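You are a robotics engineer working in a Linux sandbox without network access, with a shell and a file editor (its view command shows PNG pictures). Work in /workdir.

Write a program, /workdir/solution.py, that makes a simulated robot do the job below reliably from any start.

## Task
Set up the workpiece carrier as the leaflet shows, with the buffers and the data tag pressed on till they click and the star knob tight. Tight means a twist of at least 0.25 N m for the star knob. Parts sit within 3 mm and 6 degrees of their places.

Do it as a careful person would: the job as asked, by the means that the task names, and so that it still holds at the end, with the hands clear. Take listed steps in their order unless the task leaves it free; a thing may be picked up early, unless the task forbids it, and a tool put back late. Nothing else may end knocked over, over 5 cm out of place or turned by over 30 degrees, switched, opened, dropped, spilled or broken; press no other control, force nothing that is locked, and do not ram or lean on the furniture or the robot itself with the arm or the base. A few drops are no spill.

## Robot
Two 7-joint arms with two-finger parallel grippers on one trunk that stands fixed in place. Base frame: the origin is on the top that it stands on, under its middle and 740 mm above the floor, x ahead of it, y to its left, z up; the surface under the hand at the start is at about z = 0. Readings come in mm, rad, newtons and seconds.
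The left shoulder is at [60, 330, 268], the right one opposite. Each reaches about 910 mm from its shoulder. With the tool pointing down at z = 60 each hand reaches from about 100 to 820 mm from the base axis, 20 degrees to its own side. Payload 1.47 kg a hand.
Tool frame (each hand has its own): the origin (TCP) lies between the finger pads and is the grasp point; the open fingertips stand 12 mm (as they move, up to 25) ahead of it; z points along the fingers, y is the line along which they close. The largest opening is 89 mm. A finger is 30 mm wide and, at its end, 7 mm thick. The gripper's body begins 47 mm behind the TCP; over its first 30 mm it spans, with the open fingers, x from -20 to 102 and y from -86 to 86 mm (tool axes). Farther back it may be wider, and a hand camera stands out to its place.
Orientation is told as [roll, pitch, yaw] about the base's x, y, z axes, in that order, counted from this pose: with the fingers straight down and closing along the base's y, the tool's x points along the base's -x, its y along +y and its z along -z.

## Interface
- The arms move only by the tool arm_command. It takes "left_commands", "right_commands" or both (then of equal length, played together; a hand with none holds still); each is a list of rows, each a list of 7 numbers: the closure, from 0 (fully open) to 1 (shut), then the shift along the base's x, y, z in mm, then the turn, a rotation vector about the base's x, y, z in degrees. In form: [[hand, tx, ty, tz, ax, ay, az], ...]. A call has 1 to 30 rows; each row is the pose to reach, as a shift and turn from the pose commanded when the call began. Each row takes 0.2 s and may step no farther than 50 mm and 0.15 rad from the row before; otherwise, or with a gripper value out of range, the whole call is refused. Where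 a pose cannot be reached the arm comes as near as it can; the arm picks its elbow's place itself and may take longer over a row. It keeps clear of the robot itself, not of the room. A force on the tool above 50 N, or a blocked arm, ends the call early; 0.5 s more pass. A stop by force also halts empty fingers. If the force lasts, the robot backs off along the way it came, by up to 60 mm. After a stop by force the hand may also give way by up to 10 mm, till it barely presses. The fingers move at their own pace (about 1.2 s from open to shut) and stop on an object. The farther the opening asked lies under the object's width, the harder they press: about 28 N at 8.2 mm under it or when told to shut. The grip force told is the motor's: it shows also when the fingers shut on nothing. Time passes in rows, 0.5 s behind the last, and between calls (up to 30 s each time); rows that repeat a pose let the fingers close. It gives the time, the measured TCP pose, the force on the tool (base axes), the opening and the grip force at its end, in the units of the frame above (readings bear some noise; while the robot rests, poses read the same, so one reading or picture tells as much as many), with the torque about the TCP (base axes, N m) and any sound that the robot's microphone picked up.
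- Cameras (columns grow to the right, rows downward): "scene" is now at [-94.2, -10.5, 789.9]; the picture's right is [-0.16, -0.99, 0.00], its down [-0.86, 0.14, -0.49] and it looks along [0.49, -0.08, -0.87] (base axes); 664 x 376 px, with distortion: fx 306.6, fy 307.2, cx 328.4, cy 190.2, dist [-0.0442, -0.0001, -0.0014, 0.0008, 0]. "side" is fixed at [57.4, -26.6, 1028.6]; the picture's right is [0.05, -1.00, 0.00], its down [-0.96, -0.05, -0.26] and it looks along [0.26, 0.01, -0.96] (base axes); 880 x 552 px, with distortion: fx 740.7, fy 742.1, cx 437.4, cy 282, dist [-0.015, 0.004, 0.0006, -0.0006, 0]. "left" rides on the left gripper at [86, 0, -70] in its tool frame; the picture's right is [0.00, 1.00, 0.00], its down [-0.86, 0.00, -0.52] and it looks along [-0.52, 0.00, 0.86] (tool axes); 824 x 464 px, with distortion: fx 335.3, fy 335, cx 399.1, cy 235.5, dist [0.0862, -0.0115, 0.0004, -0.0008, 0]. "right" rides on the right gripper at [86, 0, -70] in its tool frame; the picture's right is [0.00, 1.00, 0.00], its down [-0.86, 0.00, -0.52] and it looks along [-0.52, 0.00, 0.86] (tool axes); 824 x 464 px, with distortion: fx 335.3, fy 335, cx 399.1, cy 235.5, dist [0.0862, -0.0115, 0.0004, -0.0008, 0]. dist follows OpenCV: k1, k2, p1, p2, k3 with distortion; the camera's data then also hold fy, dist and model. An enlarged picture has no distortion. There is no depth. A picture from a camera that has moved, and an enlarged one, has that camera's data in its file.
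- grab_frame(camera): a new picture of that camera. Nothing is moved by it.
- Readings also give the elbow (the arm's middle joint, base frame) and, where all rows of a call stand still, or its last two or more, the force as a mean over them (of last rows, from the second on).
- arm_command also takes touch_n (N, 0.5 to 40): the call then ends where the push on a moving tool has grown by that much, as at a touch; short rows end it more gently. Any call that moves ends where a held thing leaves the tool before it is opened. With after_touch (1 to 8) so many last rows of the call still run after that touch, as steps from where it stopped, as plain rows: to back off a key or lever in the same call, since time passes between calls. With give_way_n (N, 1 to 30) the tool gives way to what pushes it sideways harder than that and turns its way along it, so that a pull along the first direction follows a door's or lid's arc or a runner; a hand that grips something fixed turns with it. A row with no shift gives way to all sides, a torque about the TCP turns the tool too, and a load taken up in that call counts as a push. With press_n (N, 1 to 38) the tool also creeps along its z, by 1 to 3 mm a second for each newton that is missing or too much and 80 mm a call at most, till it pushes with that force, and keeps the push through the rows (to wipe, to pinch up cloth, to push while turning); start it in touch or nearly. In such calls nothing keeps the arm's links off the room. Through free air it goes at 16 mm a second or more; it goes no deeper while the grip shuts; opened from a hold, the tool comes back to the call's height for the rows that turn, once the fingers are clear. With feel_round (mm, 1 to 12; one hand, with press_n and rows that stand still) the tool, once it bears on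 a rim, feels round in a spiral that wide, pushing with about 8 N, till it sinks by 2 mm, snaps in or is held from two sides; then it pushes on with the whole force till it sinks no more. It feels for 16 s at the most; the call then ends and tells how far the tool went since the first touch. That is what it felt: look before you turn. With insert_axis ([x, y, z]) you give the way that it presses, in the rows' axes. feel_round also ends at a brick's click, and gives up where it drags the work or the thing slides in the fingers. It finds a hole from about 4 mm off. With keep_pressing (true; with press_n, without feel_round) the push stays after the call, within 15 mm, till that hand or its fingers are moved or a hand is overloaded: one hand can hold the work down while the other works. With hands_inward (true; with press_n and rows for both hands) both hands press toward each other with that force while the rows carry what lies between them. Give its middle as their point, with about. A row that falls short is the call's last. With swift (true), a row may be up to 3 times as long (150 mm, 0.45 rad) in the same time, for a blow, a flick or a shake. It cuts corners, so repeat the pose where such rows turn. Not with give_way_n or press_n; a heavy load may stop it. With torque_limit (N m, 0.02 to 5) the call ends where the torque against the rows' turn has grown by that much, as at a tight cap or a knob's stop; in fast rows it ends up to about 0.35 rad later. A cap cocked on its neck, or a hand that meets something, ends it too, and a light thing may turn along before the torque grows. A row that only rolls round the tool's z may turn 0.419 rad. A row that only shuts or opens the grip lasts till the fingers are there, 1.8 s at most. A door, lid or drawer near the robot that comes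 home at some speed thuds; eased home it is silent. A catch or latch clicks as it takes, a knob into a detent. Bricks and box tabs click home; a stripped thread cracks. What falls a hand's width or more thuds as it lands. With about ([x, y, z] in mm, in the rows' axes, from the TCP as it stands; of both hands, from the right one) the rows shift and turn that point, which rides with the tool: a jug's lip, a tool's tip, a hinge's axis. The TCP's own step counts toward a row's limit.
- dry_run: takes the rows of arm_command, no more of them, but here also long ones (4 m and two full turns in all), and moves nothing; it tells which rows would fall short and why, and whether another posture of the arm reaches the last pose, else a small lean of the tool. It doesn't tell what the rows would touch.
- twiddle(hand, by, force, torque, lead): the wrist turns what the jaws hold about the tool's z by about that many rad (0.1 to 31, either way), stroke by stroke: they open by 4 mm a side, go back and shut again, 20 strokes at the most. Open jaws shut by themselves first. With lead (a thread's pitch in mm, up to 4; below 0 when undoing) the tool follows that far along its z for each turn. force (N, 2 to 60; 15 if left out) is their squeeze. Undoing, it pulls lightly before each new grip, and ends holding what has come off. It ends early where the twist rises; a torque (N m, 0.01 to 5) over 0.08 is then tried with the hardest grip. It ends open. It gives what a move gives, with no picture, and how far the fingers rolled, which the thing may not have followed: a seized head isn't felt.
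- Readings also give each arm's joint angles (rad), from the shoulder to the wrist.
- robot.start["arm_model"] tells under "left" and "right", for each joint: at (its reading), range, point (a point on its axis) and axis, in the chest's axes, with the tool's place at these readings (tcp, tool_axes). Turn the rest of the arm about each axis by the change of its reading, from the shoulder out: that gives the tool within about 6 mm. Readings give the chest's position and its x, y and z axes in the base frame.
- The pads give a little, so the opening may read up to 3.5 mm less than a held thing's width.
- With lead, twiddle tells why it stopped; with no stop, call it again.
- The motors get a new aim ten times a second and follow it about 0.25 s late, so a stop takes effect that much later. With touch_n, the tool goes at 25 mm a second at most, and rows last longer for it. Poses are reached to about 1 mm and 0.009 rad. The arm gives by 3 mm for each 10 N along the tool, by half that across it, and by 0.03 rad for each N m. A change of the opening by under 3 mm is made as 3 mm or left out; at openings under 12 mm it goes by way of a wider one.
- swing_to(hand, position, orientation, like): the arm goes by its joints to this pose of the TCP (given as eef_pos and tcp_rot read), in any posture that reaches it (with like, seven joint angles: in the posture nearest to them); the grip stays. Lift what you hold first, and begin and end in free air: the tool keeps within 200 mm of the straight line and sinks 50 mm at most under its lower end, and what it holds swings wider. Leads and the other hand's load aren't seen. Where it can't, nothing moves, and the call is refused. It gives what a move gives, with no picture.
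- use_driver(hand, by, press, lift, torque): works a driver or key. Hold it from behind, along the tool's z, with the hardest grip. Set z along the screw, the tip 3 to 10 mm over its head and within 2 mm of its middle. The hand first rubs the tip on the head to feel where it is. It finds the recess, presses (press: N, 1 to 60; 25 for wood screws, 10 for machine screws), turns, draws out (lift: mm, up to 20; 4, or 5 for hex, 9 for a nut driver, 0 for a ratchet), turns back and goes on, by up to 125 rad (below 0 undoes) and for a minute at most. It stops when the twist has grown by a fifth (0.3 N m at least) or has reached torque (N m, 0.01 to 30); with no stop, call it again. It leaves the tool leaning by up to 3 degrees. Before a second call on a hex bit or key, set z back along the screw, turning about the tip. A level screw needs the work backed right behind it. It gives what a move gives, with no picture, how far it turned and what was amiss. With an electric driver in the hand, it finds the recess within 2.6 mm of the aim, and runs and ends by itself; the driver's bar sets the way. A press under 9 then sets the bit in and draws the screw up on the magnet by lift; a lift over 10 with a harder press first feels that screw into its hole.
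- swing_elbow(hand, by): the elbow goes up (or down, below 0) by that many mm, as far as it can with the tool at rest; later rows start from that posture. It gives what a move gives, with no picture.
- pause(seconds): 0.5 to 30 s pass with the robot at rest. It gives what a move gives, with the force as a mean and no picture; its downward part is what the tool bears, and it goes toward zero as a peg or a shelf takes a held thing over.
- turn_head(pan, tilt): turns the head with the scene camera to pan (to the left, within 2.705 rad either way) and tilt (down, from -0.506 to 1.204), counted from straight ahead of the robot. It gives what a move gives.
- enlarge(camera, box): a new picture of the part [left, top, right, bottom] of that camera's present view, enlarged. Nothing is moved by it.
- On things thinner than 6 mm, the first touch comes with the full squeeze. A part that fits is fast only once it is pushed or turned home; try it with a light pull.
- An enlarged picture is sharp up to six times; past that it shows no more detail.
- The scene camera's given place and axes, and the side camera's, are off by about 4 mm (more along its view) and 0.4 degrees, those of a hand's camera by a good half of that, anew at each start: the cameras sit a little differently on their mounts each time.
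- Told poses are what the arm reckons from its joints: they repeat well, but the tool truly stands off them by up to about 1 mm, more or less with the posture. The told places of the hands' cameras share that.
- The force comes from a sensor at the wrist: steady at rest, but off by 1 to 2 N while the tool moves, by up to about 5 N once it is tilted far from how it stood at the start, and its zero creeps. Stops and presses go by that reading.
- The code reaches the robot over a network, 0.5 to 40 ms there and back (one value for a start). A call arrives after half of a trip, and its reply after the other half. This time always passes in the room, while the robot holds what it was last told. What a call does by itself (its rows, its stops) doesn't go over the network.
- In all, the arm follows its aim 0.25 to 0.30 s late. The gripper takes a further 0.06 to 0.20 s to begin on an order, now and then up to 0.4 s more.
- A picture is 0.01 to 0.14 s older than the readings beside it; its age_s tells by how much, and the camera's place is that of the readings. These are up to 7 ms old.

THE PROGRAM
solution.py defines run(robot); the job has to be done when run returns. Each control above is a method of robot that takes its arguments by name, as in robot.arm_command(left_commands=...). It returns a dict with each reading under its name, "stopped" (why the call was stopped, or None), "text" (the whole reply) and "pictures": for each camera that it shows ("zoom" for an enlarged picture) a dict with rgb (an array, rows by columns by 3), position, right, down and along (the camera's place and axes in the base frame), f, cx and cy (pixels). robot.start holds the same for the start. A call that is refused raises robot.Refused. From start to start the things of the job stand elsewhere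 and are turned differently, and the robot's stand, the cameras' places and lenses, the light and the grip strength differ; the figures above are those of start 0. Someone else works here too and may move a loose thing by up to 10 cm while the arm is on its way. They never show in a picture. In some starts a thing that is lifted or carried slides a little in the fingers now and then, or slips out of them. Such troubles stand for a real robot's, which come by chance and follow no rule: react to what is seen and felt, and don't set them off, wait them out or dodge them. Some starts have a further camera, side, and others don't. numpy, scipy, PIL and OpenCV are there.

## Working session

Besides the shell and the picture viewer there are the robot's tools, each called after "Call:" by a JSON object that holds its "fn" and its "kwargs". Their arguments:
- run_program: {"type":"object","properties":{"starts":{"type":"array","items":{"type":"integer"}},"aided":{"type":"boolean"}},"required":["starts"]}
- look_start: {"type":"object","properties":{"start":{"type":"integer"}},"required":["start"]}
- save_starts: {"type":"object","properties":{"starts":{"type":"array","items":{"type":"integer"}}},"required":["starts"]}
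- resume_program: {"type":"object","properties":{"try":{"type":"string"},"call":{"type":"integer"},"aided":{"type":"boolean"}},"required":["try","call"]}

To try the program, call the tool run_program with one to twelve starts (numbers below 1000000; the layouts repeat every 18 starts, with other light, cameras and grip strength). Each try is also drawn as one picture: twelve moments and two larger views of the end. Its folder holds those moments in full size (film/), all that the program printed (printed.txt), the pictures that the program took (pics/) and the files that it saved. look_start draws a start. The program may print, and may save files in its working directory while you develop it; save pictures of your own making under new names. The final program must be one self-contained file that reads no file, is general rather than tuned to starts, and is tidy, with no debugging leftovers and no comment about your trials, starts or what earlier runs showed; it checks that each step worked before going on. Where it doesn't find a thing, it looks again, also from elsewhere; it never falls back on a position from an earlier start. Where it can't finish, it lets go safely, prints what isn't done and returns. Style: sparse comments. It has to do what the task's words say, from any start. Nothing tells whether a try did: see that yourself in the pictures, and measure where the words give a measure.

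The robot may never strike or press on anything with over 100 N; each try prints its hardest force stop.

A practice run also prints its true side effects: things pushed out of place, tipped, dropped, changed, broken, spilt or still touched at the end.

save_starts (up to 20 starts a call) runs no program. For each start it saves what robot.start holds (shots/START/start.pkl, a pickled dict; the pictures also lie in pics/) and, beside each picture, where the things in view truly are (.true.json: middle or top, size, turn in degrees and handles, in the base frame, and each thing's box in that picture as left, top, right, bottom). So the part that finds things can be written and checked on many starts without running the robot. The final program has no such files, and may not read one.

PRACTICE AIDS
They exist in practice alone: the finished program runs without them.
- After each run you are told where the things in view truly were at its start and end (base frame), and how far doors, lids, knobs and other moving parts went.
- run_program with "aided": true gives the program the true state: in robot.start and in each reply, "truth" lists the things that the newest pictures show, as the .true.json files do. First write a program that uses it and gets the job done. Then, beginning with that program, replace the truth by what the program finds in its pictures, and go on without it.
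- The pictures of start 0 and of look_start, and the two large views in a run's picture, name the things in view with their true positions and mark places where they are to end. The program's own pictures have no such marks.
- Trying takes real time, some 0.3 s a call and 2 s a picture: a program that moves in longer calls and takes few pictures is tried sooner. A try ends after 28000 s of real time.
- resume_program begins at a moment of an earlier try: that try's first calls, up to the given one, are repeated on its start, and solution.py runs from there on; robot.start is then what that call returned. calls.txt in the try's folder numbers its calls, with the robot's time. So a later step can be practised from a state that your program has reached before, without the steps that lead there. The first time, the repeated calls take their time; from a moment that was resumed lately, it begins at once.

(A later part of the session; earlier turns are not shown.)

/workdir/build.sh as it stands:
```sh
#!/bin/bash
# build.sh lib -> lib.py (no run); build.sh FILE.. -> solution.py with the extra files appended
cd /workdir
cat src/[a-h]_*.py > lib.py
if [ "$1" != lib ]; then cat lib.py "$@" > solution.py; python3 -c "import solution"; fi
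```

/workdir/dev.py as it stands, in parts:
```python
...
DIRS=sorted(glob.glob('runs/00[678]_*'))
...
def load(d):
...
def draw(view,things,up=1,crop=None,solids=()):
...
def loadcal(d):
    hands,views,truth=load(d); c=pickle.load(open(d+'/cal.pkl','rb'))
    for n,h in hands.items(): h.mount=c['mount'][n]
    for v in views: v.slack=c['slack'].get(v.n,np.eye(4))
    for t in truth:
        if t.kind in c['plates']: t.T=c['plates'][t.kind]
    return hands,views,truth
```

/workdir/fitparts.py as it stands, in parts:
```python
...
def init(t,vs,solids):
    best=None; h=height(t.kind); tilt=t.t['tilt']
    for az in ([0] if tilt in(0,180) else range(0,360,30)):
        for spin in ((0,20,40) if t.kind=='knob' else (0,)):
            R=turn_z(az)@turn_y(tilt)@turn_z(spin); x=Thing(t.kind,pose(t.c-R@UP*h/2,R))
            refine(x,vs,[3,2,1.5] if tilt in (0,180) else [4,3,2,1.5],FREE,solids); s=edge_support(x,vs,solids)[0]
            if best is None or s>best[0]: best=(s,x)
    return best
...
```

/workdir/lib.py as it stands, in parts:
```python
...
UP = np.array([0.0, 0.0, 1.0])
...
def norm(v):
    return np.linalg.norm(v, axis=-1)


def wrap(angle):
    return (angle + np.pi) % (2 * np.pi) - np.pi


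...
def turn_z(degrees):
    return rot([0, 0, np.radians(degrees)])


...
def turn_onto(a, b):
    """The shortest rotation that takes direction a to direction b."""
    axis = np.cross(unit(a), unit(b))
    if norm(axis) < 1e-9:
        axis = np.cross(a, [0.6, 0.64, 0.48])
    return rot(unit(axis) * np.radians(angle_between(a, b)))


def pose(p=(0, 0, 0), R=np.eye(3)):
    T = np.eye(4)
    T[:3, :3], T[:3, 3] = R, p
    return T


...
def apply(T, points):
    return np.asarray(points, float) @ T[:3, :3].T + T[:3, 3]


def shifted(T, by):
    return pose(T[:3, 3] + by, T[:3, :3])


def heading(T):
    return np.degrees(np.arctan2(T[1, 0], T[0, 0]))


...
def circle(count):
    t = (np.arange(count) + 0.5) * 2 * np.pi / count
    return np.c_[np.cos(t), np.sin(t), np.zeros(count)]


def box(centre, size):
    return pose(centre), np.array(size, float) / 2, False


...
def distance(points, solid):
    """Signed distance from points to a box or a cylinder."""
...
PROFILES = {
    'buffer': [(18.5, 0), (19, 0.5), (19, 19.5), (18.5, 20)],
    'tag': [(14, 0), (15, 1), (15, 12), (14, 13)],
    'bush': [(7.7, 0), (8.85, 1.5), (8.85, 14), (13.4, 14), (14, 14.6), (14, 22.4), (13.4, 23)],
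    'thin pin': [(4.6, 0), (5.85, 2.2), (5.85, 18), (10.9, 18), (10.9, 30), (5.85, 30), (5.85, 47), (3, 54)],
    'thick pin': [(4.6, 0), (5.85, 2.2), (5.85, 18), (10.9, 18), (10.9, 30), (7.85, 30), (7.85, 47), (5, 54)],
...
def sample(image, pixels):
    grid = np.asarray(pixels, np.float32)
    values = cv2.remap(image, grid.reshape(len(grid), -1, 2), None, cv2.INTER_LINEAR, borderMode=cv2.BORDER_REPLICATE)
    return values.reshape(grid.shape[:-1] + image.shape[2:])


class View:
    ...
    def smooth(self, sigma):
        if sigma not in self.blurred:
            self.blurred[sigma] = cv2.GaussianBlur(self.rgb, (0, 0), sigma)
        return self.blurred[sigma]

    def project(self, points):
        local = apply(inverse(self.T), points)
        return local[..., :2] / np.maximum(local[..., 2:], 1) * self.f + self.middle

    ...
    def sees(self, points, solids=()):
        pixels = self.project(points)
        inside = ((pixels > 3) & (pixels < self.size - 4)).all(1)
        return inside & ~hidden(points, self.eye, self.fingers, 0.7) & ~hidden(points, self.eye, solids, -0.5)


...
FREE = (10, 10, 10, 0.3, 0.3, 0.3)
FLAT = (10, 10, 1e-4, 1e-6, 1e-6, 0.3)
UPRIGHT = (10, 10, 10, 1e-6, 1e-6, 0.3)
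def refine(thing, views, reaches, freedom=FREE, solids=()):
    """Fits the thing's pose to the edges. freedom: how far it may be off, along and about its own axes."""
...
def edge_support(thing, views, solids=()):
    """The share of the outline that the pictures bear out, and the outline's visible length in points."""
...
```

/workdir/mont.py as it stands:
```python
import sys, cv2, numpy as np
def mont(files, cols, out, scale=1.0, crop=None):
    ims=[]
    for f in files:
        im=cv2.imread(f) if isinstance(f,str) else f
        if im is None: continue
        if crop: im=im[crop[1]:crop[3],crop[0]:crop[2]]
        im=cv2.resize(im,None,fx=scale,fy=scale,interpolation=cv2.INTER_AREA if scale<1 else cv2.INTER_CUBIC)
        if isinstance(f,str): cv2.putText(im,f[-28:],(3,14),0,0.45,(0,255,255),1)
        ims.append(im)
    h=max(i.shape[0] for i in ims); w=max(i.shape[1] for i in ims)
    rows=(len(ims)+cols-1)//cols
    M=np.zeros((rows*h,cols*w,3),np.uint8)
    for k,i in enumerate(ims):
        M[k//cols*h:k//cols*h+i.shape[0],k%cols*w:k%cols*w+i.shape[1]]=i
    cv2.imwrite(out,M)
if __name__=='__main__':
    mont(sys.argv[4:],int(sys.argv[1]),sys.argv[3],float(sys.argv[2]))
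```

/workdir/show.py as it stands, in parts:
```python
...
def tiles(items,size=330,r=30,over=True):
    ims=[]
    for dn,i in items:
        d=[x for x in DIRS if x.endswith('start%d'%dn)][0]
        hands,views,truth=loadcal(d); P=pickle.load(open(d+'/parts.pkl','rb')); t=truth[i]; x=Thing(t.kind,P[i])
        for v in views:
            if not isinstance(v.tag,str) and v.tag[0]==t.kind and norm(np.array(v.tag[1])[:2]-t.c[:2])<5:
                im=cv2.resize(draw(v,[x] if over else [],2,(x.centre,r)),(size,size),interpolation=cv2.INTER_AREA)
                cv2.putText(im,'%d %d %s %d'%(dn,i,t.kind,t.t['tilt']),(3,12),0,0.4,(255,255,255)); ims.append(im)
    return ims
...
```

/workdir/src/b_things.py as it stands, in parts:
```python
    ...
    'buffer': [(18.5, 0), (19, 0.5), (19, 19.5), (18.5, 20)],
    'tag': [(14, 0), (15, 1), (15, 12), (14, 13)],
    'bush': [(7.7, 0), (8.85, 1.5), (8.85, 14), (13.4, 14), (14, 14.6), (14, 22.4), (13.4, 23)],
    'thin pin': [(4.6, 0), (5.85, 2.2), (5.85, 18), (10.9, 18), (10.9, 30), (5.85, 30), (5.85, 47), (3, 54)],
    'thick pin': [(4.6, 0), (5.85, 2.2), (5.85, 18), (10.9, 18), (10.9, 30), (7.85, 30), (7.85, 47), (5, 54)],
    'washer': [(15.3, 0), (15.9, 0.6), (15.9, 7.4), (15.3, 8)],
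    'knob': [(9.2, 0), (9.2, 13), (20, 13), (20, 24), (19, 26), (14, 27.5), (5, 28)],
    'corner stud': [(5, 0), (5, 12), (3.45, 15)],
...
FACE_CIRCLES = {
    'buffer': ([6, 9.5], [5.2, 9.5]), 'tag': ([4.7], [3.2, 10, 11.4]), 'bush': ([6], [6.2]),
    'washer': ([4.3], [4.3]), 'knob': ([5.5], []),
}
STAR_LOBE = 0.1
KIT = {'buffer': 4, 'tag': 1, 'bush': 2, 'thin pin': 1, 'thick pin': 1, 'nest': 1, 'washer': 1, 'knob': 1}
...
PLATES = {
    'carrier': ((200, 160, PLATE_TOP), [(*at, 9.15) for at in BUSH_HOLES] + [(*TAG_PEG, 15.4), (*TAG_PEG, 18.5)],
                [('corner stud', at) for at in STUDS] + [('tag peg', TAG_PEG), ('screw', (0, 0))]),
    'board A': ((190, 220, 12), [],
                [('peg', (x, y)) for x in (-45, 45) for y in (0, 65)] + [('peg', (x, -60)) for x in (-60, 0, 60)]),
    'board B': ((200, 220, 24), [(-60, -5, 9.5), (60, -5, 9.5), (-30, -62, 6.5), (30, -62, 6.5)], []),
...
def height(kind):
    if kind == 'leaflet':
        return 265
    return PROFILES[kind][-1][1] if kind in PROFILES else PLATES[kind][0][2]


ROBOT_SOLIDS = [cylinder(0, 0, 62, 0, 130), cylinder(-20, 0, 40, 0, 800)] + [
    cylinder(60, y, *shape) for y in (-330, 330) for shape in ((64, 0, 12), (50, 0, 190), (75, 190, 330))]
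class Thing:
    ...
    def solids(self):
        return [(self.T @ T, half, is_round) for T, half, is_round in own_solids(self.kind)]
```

View /workdir/v/a.png

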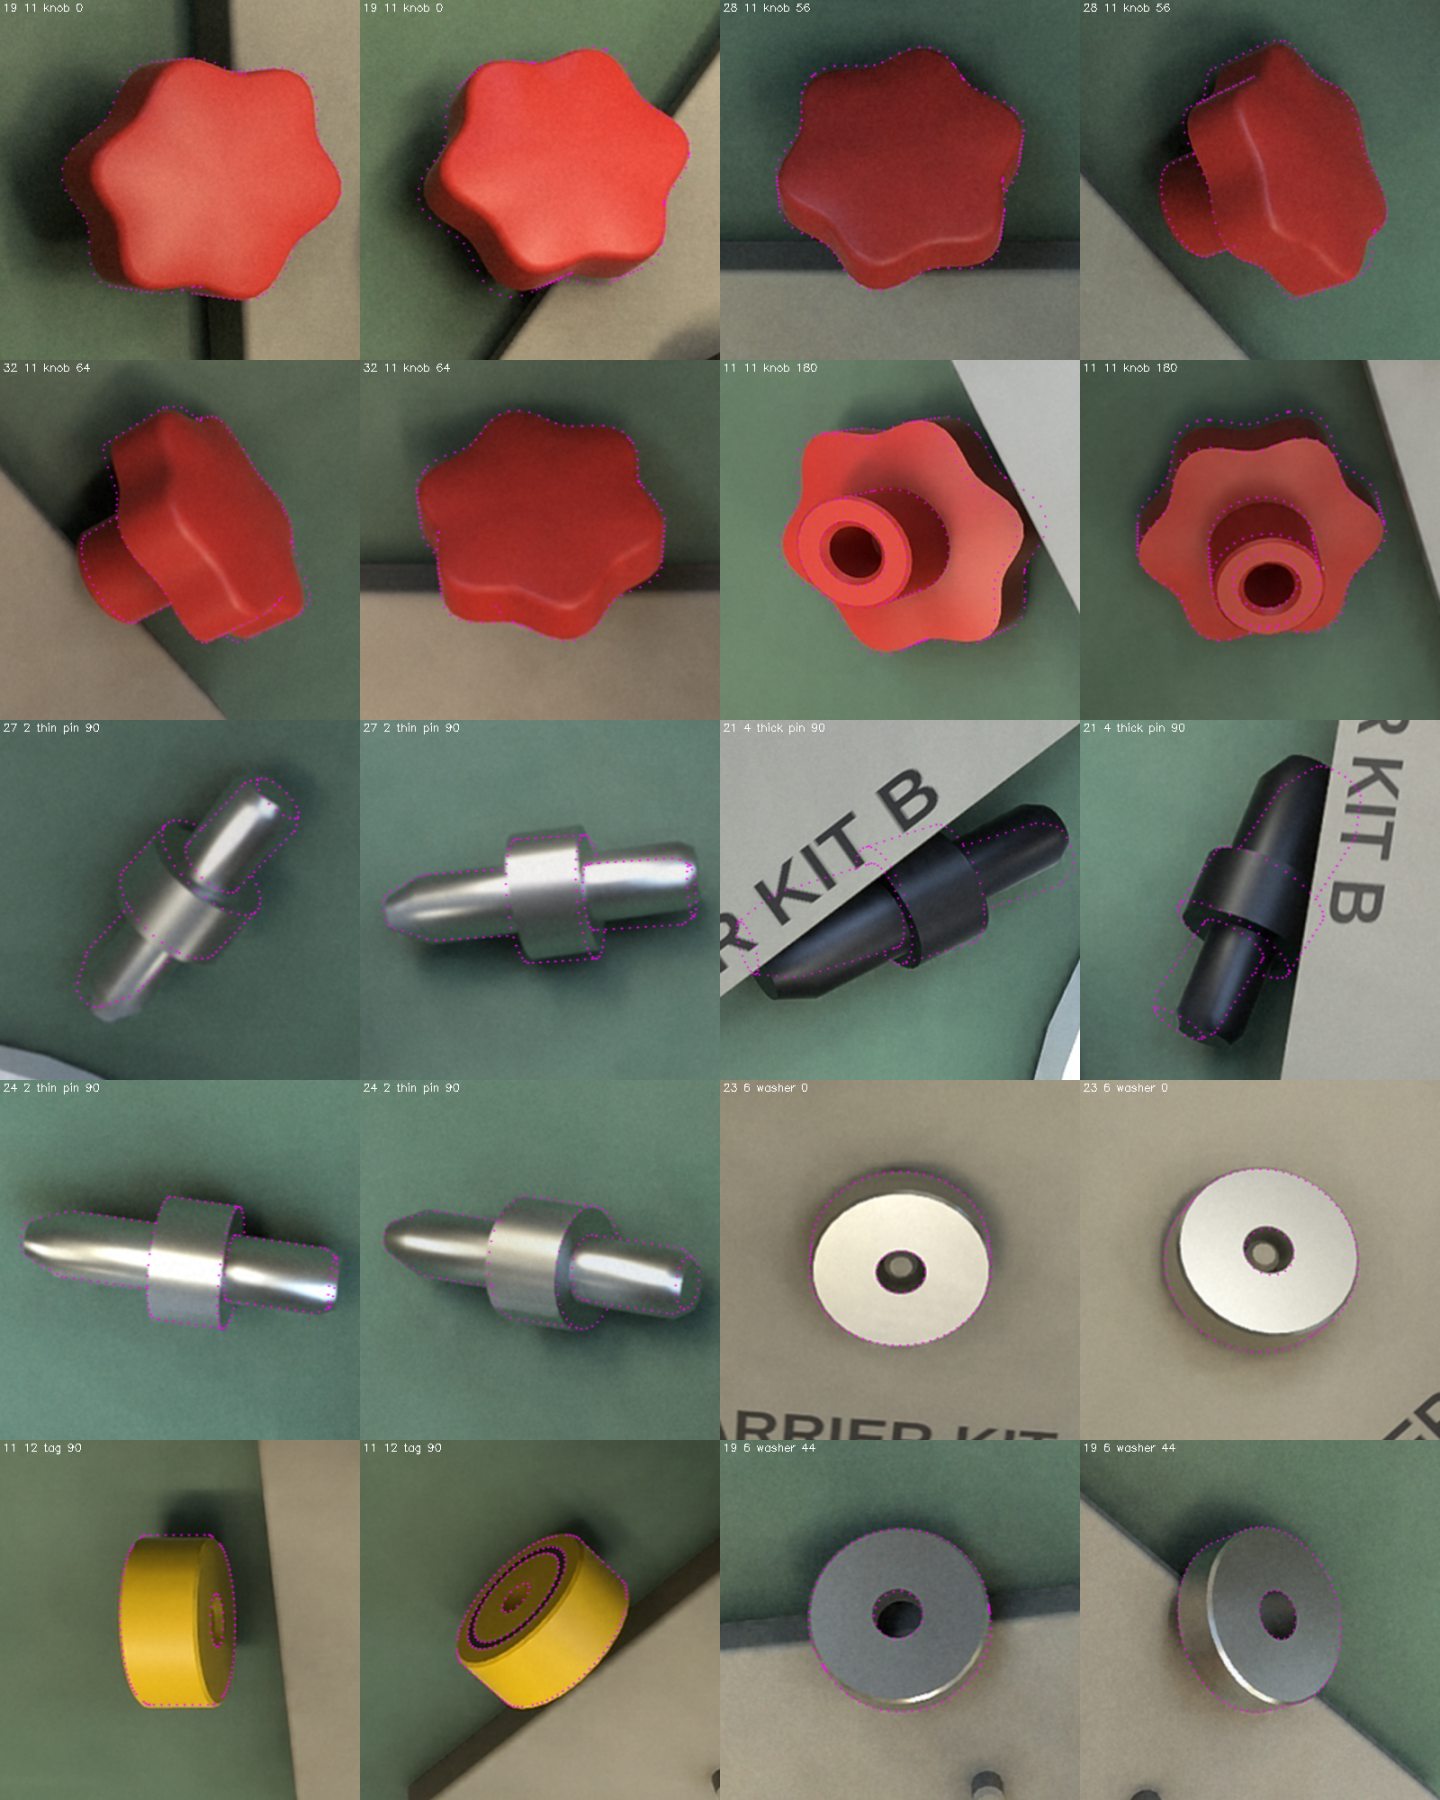

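```bash
cd /workdir && cat > fitknob.py <<'EOF'
from dev import *
from scipy.optimize import minimize
items=[]
for d in DIRS:
    hands,views,truth=loadcal(d); P=pickle.load(open(d+'/parts.pkl','rb')); t=truth[11]
    vs=[v for v in views if not isinstance(v.tag,str) and v.tag[0]=='knob']
    T=P[11]; tilt=t.t['tilt']
    if tilt in (0,180):
        R=turn_onto(T[:3,2],UP*(1 if tilt==0 else -1))@T[:3,:3]; T=pose(t.c-R@UP*14,R)
    if tilt>0 or len(items)<4: items.append((Thing('knob',T),vs,t))
def setp(p):
    r0,z0,R,z1,r2,z2,lobe=p
    PROFILES['knob']=[(r0,0),(r0,z0),(R,z0),(R,z1),(R-r2,z2),(5,28)]; lib.STAR_LOBE=lobe/100
def cost(p,reach=(1.2,0.8)):
    setp(p); s=0
    for x,vs,t in items:
        y=Thing('knob',x.T.copy()); refine(y,vs,reach,UPRIGHT if t.t['tilt'] in(0,180) else FREE); s+=edge_support(y,vs)[0]
    return -s/len(items)
p=np.array([9.4,15,20,25,1.5,27,10.]); 
for rnd,step in enumerate((1,0.5,0.25)):
    setp(p)
    for x,vs,t in items: refine(x,vs,[3,2,1.5,1],UPRIGHT if t.t['tilt'] in(0,180) else FREE)
    c=cost(p)
    for i in range(len(p)):
        for sg in (1,-1):
            while True:
                q=p.copy(); q[i]+=sg*step*(0.5 if i in (0,2) else 1); cq=cost(q)
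                if cq<c-1e-4: p,c=q,cq
                else: break
    print(p,c,flush=True)
setp(p); ims=[]
for x,vs,t in items:
    refine(x,vs,[1.5,1,0.8]); print(t.t['tilt'],round(x.tilt,1),x.centre-t.c)
    ims+=[cv2.resize(draw(v,[x],2,(x.centre,28)),(380,380)) for v in vs]
mont(ims[:16],4,'v/a.png')
EOF
export OMP_NUM_THREADS=1; time python3 fitknob.py
```

```text
[ 9.4 16.  20.  25.   1.5 27.   9. ] -0.8043742286175808
[ 9.15 16.   20.   25.    2.5  27.    8.5 ] -0.8151069212616752
[ 9.15 16.   20.   25.    2.75 27.    8.5 ] -0.8157845143776594
180 179.1 [0.05 0.53 1.46]
0 0.3 [-0.31 -0.18  0.68]
0 0.7 [ 0.32 -0.53  1.1 ]
0 1.0 [-0.4   0.81  0.49]
180 179.5 [ 0.7  -1.77  2.1 ]
56 56.5 [-0.25 -0.33  1.85]
64 63.9 [ 0.78  0.15 -0.39]
real	0m25.896s
user	0m22.020s
sys	0m3.894s
```

```bash
cd /workdir && python3 - <<'EOF'
s=open('/workdir/src/b_things.py').read()
s=s.replace("[(9.2, 0), (9.2, 13), (20, 13), (20, 24), (19, 26), (14, 27.5), (5, 28)]","[(9.2, 0), (9.2, 16), (20, 16), (20, 25), (17.3, 27), (5, 28)]").replace("STAR_LOBE = 0.1","STAR_LOBE = 0.085")
s=s.replace("[(7.7, 0), (8.85, 1.5), (8.85, 14), (13.4, 14), (14, 14.6), (14, 22.4), (13.4, 23)]","[(7.6, 0), (8.85, 1.7), (8.85, 14), (13.3, 14), (13.8, 14.5), (13.8, 22.5), (13.3, 23)]")
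s=s.replace("[(15.3, 0), (15.9, 0.6), (15.9, 7.4), (15.3, 8)]","[(15.3, 0), (15.7, 0.4), (15.7, 7.6), (15.3, 8)]")
s=s.replace("[(14, 0), (15, 1), (15, 12), (14, 13)]","[(14.4, 0), (14.9, 0.5), (14.9, 12.3), (14.2, 13)]")
s=s.replace("[(4.6, 0), (5.85, 2.2), (5.85, 18), (10.9, 18), (10.9, 30), (5.85, 30), (5.85, 47), (3, 54)]","[(4.7, 0), (5.85, 1.6), (5.85, 18), (10.9, 18), (10.9, 30), (5.9, 30), (5.9, 47), (3.1, 53.5)]")
s=s.replace("[(4.6, 0), (5.85, 2.2), (5.85, 18), (10.9, 18), (10.9, 30), (7.85, 30), (7.85, 47), (5, 54)]","[(4.7, 0), (5.85, 1.6), (5.85, 18), (10.9, 18), (10.9, 30), (7.85, 30), (7.85, 47), (5, 53.5)]")
s=s.replace("'bush': ([6], [6.2])","'bush': ([6.1], [6.1])").replace("'knob': ([5.5], [])","'knob': ([5.2], [])")
open('/workdir/src/b_things.py','w').write(s)
EOF
./build.sh lib; sed -i 's/range(0,360,30)/range(0,360,12)/' fitparts.py; rm runs/*/parts.pkl; export OMP_NUM_THREADS=1 OPENBLAS_NUM_THREADS=1; time python3 fitparts.py 1.0 | cut -c1-200
cat > colstat.py <<'EOF'
from dev import *
S={}
for d in DIRS:
    hands,views,truth=loadcal(d); P=pickle.load(open(d+'/parts.pkl','rb'))
    for i,T in P.items(): truth[i].T=T
    sol=[s for t in truth for s in t.solids()]+ROBOT_SOLIDS
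    G=np.stack(np.meshgrid(np.arange(100,560,6),np.arange(-450,400,6),[0]),-1).reshape(-1,3).astype(float)
    mats={}
    line=d[-2:]
    for v in views[:4]:
        ok=v.sees(G,sol); c=sample(v.rgb,v.project(G[ok])[:,None])[:,0]; m=np.median(c,0); mats.setdefault(v.hand,[]).append(m); line+=' %s'%m.round().astype(int)
    print(line)
    for v in views:
        mat=np.mean(mats[v.hand],0)
        ok=v.sees(G,sol)
        if ok.sum(): S.setdefault('mat',[]).append(sample(v.rgb,v.project(G[ok][::5])[:,None])[:,0]/mat)
        for t in truth:
            if t.kind=='leaflet': continue
            if t.kind in PROFILES:
                pr=np.array(PROFILES[t.kind]); pts=np.vstack([circle(12)*np.interp(z,pr[:,1],pr[:,0])*0.6+UP*z for z in np.linspace(2,height(t.kind)-2,6)])
            else:
                L,W,h=PLATES[t.kind][0]; pts=np.random.uniform(-0.45,0.45,(60,3))*[L,W,0]+UP*h
            pts=apply(t.T,pts); ok=v.sees(pts,[s for o in truth if o is not t for s in o.solids()])
            if ok.sum(): S.setdefault(t.kind,[]).append(sample(v.rgb,v.project(pts[ok])[:,None])[:,0]/mat)
ims=[]
for k,v in S.items():
    c=np.log(np.vstack(v)+0.08); a=c[:,0]-c[:,1]; b=c[:,2]-(c[:,0]+c[:,1])/2; l=c.mean(1)
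    Hh=np.histogram2d(b,a,bins=150,range=[[-2,1],[-1,2]])[0]; H2=np.histogram2d(l,b,bins=150,range=[[-2,1],[-2,1]])[0]
    im=np.hstack([np.log1p(x)/np.log1p(x.max()) for x in (Hh,H2)]); im=cv2.applyColorMap((im*255).astype(np.uint8),cv2.COLORMAP_INFERNO); im=cv2.resize(im,None,fx=1.6,fy=1.6)
    for q in range(0,480,40): cv2.line(im,(q,0),(q,240),(70,70,70)); cv2.line(im,(0,q),(480,q),(70,70,70))
    cv2.putText(im,k,(3,14),0,0.5,(255,255,255)); ims.append(im)
mont(ims,3,'v/a.png')
EOF
python3 colstat.py
```

```text
odd 21 6 washer 0 4.2 [0.17 0.35 0.28] 0.58
odd 26 11 knob 180 179.5 [ 0.71 -1.79  2.22] 0.75
odd 32 6 washer 24 19.2 [0.5  0.66 0.71] 0.68
odd 34 8 buffer 0 0.7 [-1.15 -0.81  2.44] 0.85
odd 34 10 buffer 0 0.9 [-1.37 -0.23  2.29] 0.88
odd 35 12 tag 0 4.2 [-0.3   0.57  0.76] 0.75
== buffer 72 support 0.89 dc [-0.09  0.03  1.05] tilt err 0.28
face10r +0.03; face11r -0.01; limb1r -0.05; ring0r +0.18; ring1r -0.10; ring1z -0.18; ring2r -0.08; ring2z -0.30; ring3r -0.17?; ring3z -0.24?
== tag 18 support 0.90 dc [-0.42 -0.17  0.54] tilt err 0.25
face00r -0.18?; face10r +0.05; face11r +0.00; face12r -0.00; limb1r -0.05; ring0r +0.14?; ring1r +0.03; ring1z -0.13?; ring2r +0.03; ring2z -0.08; ring3r -0.08?; ring3z +0.02?
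== bush 36 support 0.82 dc [-0.11 -0.04 -0.37] tilt err 0.59
face00r +0.03; face10r +0.04; limb0r +0.02?; limb1r +0.02; limb4r -0.13; ring0r +0.19; ring1r +0.04; ring1z +0.03?; ring2r +0.01; ring2z -0.32?; ring3r +0.16?; ring3z +0.11; ring4r -0.05; ring4z -0.31
== thin pin 17 support 0.63 dc [-0.37 -0.43  0.25] tilt err 0.25
limb0r +0.09?; limb1r +0.07; limb3r -0.02; limb5r +0.06; limb6r -0.05; ring0r +0.27?; ring1r +0.09?; ring1z +0.09?; ring2r -0.06?; ring2z +0.21?; ring3r +0.07; ring3z +0.15?; ring4r +0.12; ring4z +0.2
== thick pin 18 support 0.75 dc [-0.52 -0.3   0.11] tilt err 0.45
limb0r -0.05; limb1r -0.06; limb3r -0.08; limb5r -0.03; limb6r -0.01; ring0r +0.30?; ring1r -0.19?; ring1z -0.16?; ring2r +0.03?; ring2z +0.19?; ring3r -0.03; ring3z +0.23; ring4r +0.04; ring4z +0.30;
== washer 18 support 0.70 dc [-0.02  0.03  0.9 ] tilt err 0.37
face10r +0.06; limb1r -0.14; ring0r +0.06?; ring1r +0.05; ring1z -0.09?; ring2r -0.20; ring2z +0.24?; ring3r +0.01?; ring3z -0.02?
== knob 18 support 0.83 dc [-0.25 -0.16  0.79] tilt err 0.66
face00r -0.08; limb0r +0.08; limb2r -0.03; limb3r +0.30?; ring0r +0.02; ring1r -0.08?; ring1z -0.53?; ring2r -0.07; ring2z -0.09?; ring3r -0.19; ring3z +0.27?; ring4r +0.52?; ring4z -0.47?
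11 [ 96 115  92] [114 139 119] [ 89 109  89] [110 133 113]
18 [128 150 122] [101 132 113] [106 129 107] [102 133 114]
19 [111 132 103] [104 127 103] [ 95 117  96] [102 124 101]
20 [ 88 119 107] [ 99 124 106] [ 85 122 115] [ 97 121 102]
21 [ 89 115 100] [ 93 118 100] [ 75 100  87] [ 90 115  98]
22 [110 135 120] [112 139 122] [ 93 116 104] [106 131 114]
23 [ 90 113  94] [ 97 125 108] [ 86 111  97] [ 85 110  97]
24 [ 94 115  91] [ 87 113  97] [ 85 107  87] [ 90 116 100]
25 [117 137 112] [104 132 118] [103 124 104] [108 139 124]
26 [119 150 126] [114 142 119] [111 142 123] [114 142 119]
27 [ 97 119 102] [ 84 107  94] [ 88 110  95] [ 82 104  90]
28 [ 85 109  90] [ 92 117 102] [ 84 110  96] [ 91 116 102]
30 [ 96 117 100] [ 90 118 107] [77 97 86] [ 83 110 101]
31 [106 129 103] [107 139 119] [ 92 115  95] [104 136 115]
32 [ 94 108  86] [ 86 109  97] [79 93 77] [ 90 115 103]
33 [104 132 112] [ 98 126 116] [105 133 117] [ 99 126 116]
34 [113 137 112] [ 89 113  97] [ 99 124 107] [ 89 113  99]
35 [ 99 122 103] [ 91 116 103] [102 128 112] [ 94 120 106]
real	1m28.307s
user	2m22.854s
sys	0m11.721s
```

View /workdir/v/a.png

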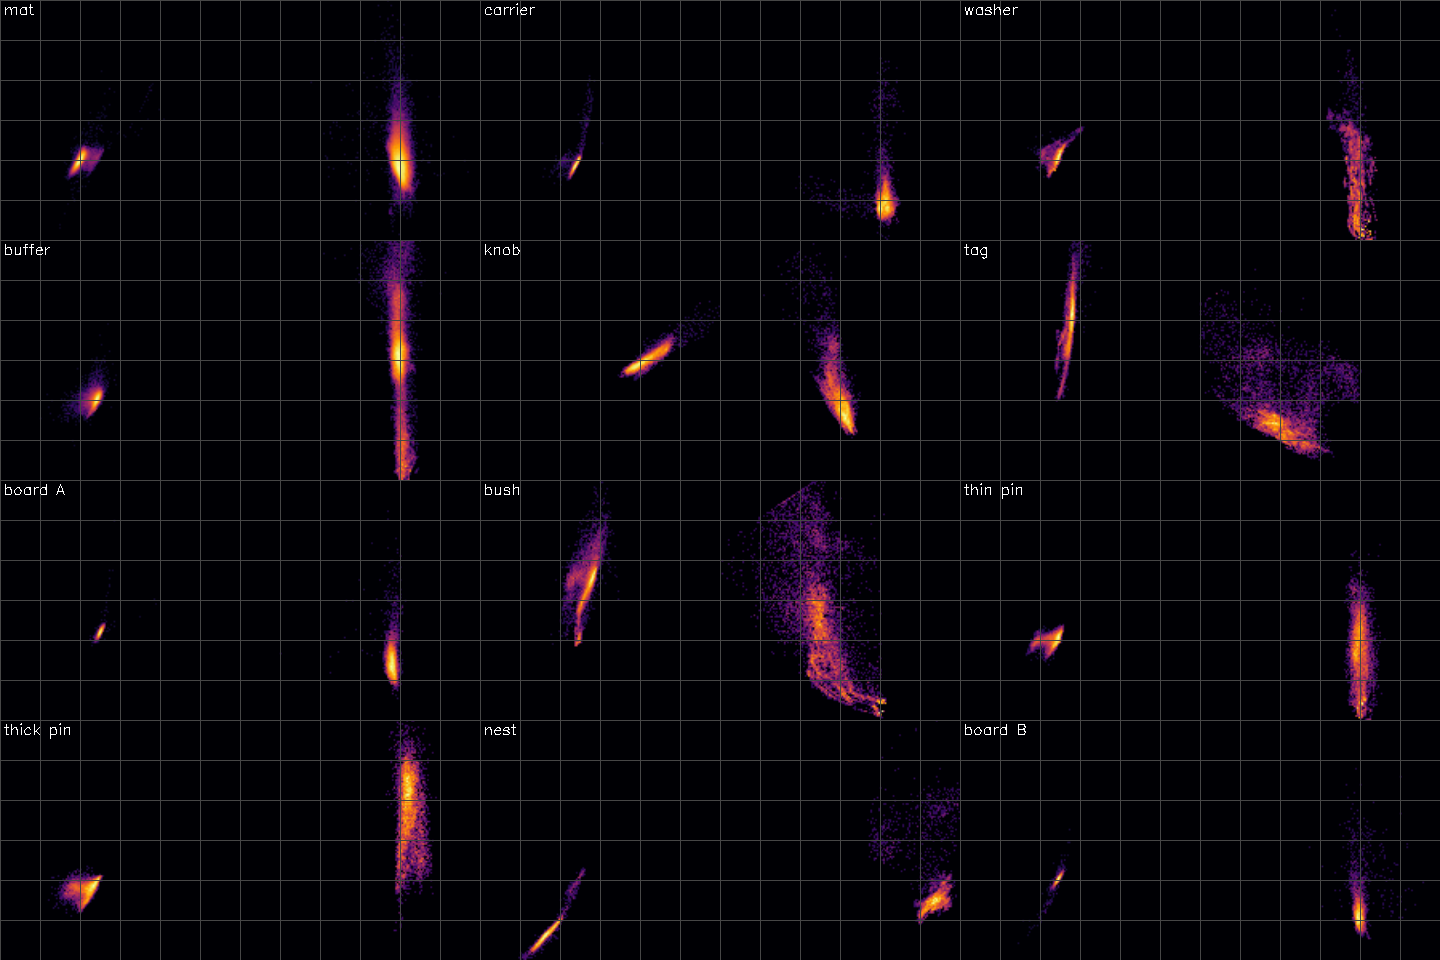

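```bash
cd /workdir
cat > src/e_finding.py <<'EOF'

# ---------------------------------------------------------------- finding things

CELL = 3.0
AREA = np.stack(np.meshgrid(np.arange(20, 700, CELL), np.arange(-620, 620, CELL), [0.0], indexing='ij'), -1)[:, :, 0]
TINT = {'buffer': 'black', 'thick pin': 'black', 'tag': 'yellow', 'bush': 'yellow', 'knob': 'red',
        'washer': 'plain', 'thin pin': 'plain', 'nest': 'blue'}


def ramp(x, zero, one):
    return np.clip((x - zero) / (one - zero), 0, 1)


def mat_colour(view):
    colours = view.smooth(1.6)[::4, ::4].reshape(-1, 3)
    r, g, b = np.log(colours + 8).T
    green = np.where(g > np.maximum(r, b), g - (r + b) / 2, -1)
    return np.median(colours[green > np.percentile(green, 70)], 0)


def tints(rgb, mat):
    """How well each pixel fits each colour, judged against the colour of the mat."""
    r, g, b = np.moveaxis(np.log(rgb / mat + 0.08), -1, 0)
    warm, light, reddish = (r + g) / 2 - b, (r + g + b) / 3, ramp(r - g, 0.6, 0.9)
    yellow, blue = ramp(warm, 0.25, 0.5) * (1 - reddish), ramp(-warm, 0.25, 0.45)
    plain = (1 - reddish) * (1 - yellow) * (1 - blue)
    grey = plain * ramp((r + b) / 2 - g, 0.06, 0.13)
    black = np.maximum(ramp(light, -0.5, -1.0) * (1 - reddish) * (1 - yellow), grey * ramp(light, 0.15, -0.3))
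    return {'red': reddish * ramp(g - b, 0.6, 0.4), 'yellow': yellow, 'blue': blue, 'plain': plain,
            'black': black, 'grey': grey * (1 - black), 'mat': plain - grey, 'white': grey * ramp(light, 0, 0.3)}


def plan_views(views, images, z, solids=()):
    """Each image as a map of the area at height z; NaN where its view does not see."""
    points = (AREA + UP * np.asarray(z)[..., None]).reshape(-1, 3)
    maps = [np.where(view.sees(points, solids).reshape(AREA.shape[:2]),
                     sample(image.astype(np.float32), view.project(points).reshape(*AREA.shape[:2], 2)), np.nan)
            for view, image in zip(views, images)]
    return np.array(maps)


def tint_map(views, tint, z, solids=()):
    return plan_views(views, [tints(view.smooth(1.6), view.hand.mat)[tint] for view in views], z, solids)


def mean_seen(maps):
    return np.nansum(maps, 0) / np.maximum(np.isfinite(maps).sum(0), 1)


def peaks(scores, spacing, least):
    cells = np.argwhere((scores == ndimage.maximum_filter(scores, int(2 * spacing / CELL) + 1)) & (scores > least))
    return sorted(map(tuple, cells), key=lambda cell: -scores[cell])


def rectangles(filled, inner, outer, turns):
    """Poses on the table at which the inner rectangle is filled and the rest of the outer one is empty."""
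    reach = int(norm(outer[1][:2]) / CELL) + 3
    grid = np.stack(np.meshgrid(*[np.arange(-reach, reach + 1) * CELL] * 2, [0], indexing='ij'), -1)[:, :, 0]
    scores = []
    for turn in turns:
        inside, around = (ramp(distance(grid @ turn_z(turn), (T, half + 99 * UP, False)), CELL / 2, -CELL / 2)
                          for T, half, _ in (inner, outer))
        kernel = inside / inside.sum() - (around - inside) / (around - inside).sum()
        scores.append(cv2.filter2D(filled.astype(np.float32), -1, kernel.astype(np.float32), borderType=cv2.BORDER_CONSTANT))
    scores = np.array(scores)
    return [pose(AREA[cell], turn_z(turns[scores[:, cell[0], cell[1]].argmax()])) for cell in peaks(scores.max(0), 60, 0.25)]


def find_flat(kind, views, others=()):
    """The best fit for a plate, a board or the nest, clear of the others."""
    length, width, top = PLATES[kind][0]
    level = 24 * (kind == 'nest')
    filled = mean_seen(tint_map(views, TINT.get(kind, 'grey'), top + level))
    places = rectangles(filled, box((0, 0, 0), (length, width, 0)), box((0, 0, 0), (length + 30, width + 30, 0)), range(0, 180, 3))
    places = [T for T in places if all(norm(T[:2, 3] - other.T[:2, 3]) > 120 for other in others)][:3]
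    options = []
    for T, turn in itertools.product(places, range(0, 360, 90 if 'board' in kind else 180)):
        thing = Thing(kind, shifted(T, UP * level) @ pose(R=turn_z(turn)))
        refine(thing, views, (14, 9, 6, 4), UPRIGHT if kind == 'nest' else FLAT)
        supports = [edge_support(refine(Thing(kind, thing.T), [view], (4, 2.5, 1.5), FLAT), [view]) for view in views]
        thing.score = sum(share * length for share, length in supports) / (sum(length for _, length in supports) + 5)
        options.append(thing)
    return max(options, key=lambda thing: thing.score, default=None)


def find_leaflet(views):
    places = rectangles(mean_seen(tint_map(views, 'white', 0)), box((0, 9, 0), (420, 18, 0)), box((0, 0, 0), (450, 36, 0)),
                        range(0, 360, 2))
    return refine(Thing('leaflet', places[0]), views, (10, 6, 4), FLAT) if places else None


def find_clutter(views, things):
    """Boxes round whatever else covers the mat, and a map of the bare mat."""
    solids = ROBOT_SOLIDS + [solid for thing in things for solid in thing.solids()]
    maps = tint_map(views, 'mat', 0, solids)
    bare = np.nan_to_num(maps).max(0) > 0.5
    covered = ndimage.binary_opening(ndimage.binary_closing(~bare & np.isfinite(maps).any(0), iterations=2), iterations=9)
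    boxes, band = [], 10
    for row in range(0, len(covered), band):
        for run, in ndimage.find_objects(ndimage.label(covered[row:row + band].mean(0) > 0.5)[0]):
            low, high = AREA[row, run.start], AREA[row, run.stop - 1] + [band * CELL, 0, 80]
            boxes.append(box((low + high) / 2, high - low))
    return boxes, bare
EOF
./build.sh lib
cat > t2.py <<'EOF'
from dev import *
from multiprocessing import Pool
def one(d):
    hands,views,truth=load(d); ref=loadcal(d)[2]; vs=views[:4]; t0=time.time()
    for h in hands.values(): h.mat=np.mean([mat_colour(v) for v in vs if v.hand is h],0)
    found=[]
    for k in ('carrier','board B','board A'): found.append(find_flat(k,vs,found))
    found+= [find_flat('nest',vs),find_leaflet(vs)]
    boxes,bare=find_clutter(vs,found)
    line=d[-2:]+' %.0fs '%(time.time()-t0)
    for f in found:
        r=[t for t in ref if t.kind==f.kind][0]
        line+=' | %s %.1f %.1f s%.2f'%(f.kind[-3:],norm(f.T[:3,3]-r.T[:3,3]),np.degrees(wrap(np.radians(heading(f.T)-heading(r.T)))),f.score)
    im=np.dstack([mean_seen(plan_views(vs,[v.rgb[...,c] for v in vs],0)) for c in (2,1,0)]).astype(np.uint8)
    im[~bare]//=2
    for b in boxes:
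        im[np.abs(distance(AREA+UP*40,b))<2]=(0,0,255)
    print(line,len(boxes),flush=True)
    return im[::-1,::-1]
if __name__=='__main__': mont(Pool(2).map(one,DIRS),3,'v/a.png',1.2)
EOF
export OMP_NUM_THREADS=1 OPENBLAS_NUM_THREADS=1; time python3 t2.py
```

```text
20 31s  | ier 0.6 0.1 s0.87 | d B 530.7 172.5 s0.35 | d A 544.0 -81.5 s0.18 | est 4.0 0.2 s0.67 | let 2.8 0.6 s0.00 10
11 32s  | ier 2.7 0.3 s0.52 | d B 52.0 -89.6 s0.24 | d A 3.8 0.1 s0.49 | est 7.2 0.5 s0.61 | let 5.7 0.3 s0.00 12
18 28s  | ier 1.4 0.4 s0.61 | d B 41.1 0.2 s0.26 | d A 0.6 0.1 s0.37 | est 2.1 0.0 s0.81 | let 272.9 -0.8 s0.00 8
21 33s  | ier 3.4 -0.2 s0.85 | d B 22.5 178.0 s0.42 | d A 3.8 -0.2 s0.48 | est 4.0 -0.2 s0.74 | let 2.4 -0.7 s0.00 11
19 26s  | ier 1.2 0.1 s0.84 | d B 17.4 -180.0 s0.44 | d A 1.8 0.3 s0.61 | est 7.8 0.0 s0.67 | let 3.1 0.4 s0.00 12
22 26s  | ier 2.6 0.1 s0.59 | d B 22.5 -177.9 s0.33 | d A 3.8 -0.7 s0.44 | est 5.7 -0.2 s0.70 | let 2.9 1.1 s0.00 11
26 29s  | ier 0.9 0.0 s0.79 | d B 15.7 179.7 s0.44 | d A 2.9 0.2 s0.49 | est 3.4 -0.3 s0.87 | let 325.4 -1.4 s0.00 7
23 34s  | ier 1.0 0.0 s0.86 | d B 13.3 179.5 s0.45 | d A 1.0 -0.3 s0.60 | est 1.3 0.3 s0.82 | let 1.7 0.1 s0.00 10
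24 30s  | ier 3.2 -0.3 s0.79 | d B 22.6 179.7 s0.34 | d A 2.1 -0.2 s0.56 | est 7.3 -0.1 s0.81 | let 1.8 -0.3 s0.00 13
27 31s  | ier 2.3 0.3 s0.82 | d B 14.8 -179.9 s0.38 | d A 3.3 0.2 s0.46 | est 6.1 0.0 s0.69 | let 2.7 0.5 s0.00 11
25 26s  | ier 1.8 0.4 s0.81 | d B 1.1 0.3 s0.62 | d A 3.1 0.0 s0.58 | est 3.4 0.3 s0.83 | let 0.7 0.1 s0.00 9
28 31s  | ier 0.2 0.4 s0.86 | d B 496.7 -0.0 s0.33 | d A 509.5 -89.6 s0.25 | est 2.3 0.0 s0.93 | let 0.1 -0.3 s0.00 11
30 32s  | ier 1.5 -0.2 s0.85 | d B 19.0 178.6 s0.32 | d A 3.5 -0.3 s0.42 | est 2.6 -0.5 s0.90 | let 96.3 -178.2 s0.00 14
33 27s  | ier 2.0 0.6 s0.59 | d B 12.4 179.5 s0.39 | d A 4.6 0.1 s0.42 | est 6.4 0.3 s0.61 | let 354.1 -0.4 s0.00 7
31 31s  | ier 3.3 -0.1 s0.72 | d B 14.0 179.8 s0.39 | d A 0.1 -0.0 s0.36 | est 6.3 -0.0 s0.67 | let 2.0 0.2 s0.00 12
34 33s  | ier 2.6 -0.0 s0.85 | d B 14.1 -180.0 s0.44 | d A 3.2 -0.1 s0.56 | est 7.0 0.1 s0.68 | let 106.5 179.6 s0.00 15
35 27s  | ier 3.4 0.1 s0.52 | d B 13.9 -180.0 s0.43 | d A 4.3 -0.1 s0.41 | est 10.3 0.2 s0.67 | let 2.9 -0.2 s0.00 11
32 31s  | ier 1.6 -0.4 s0.75 | d B 12.4 0.1 s0.39 | d A 2.5 -0.3 s0.47 | est 2.5 -0.3 s0.86 | let 109.7 -179.5 s0.00 13
real	5m12.363s
user	9m36.387s
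sys	0m36.167s
```

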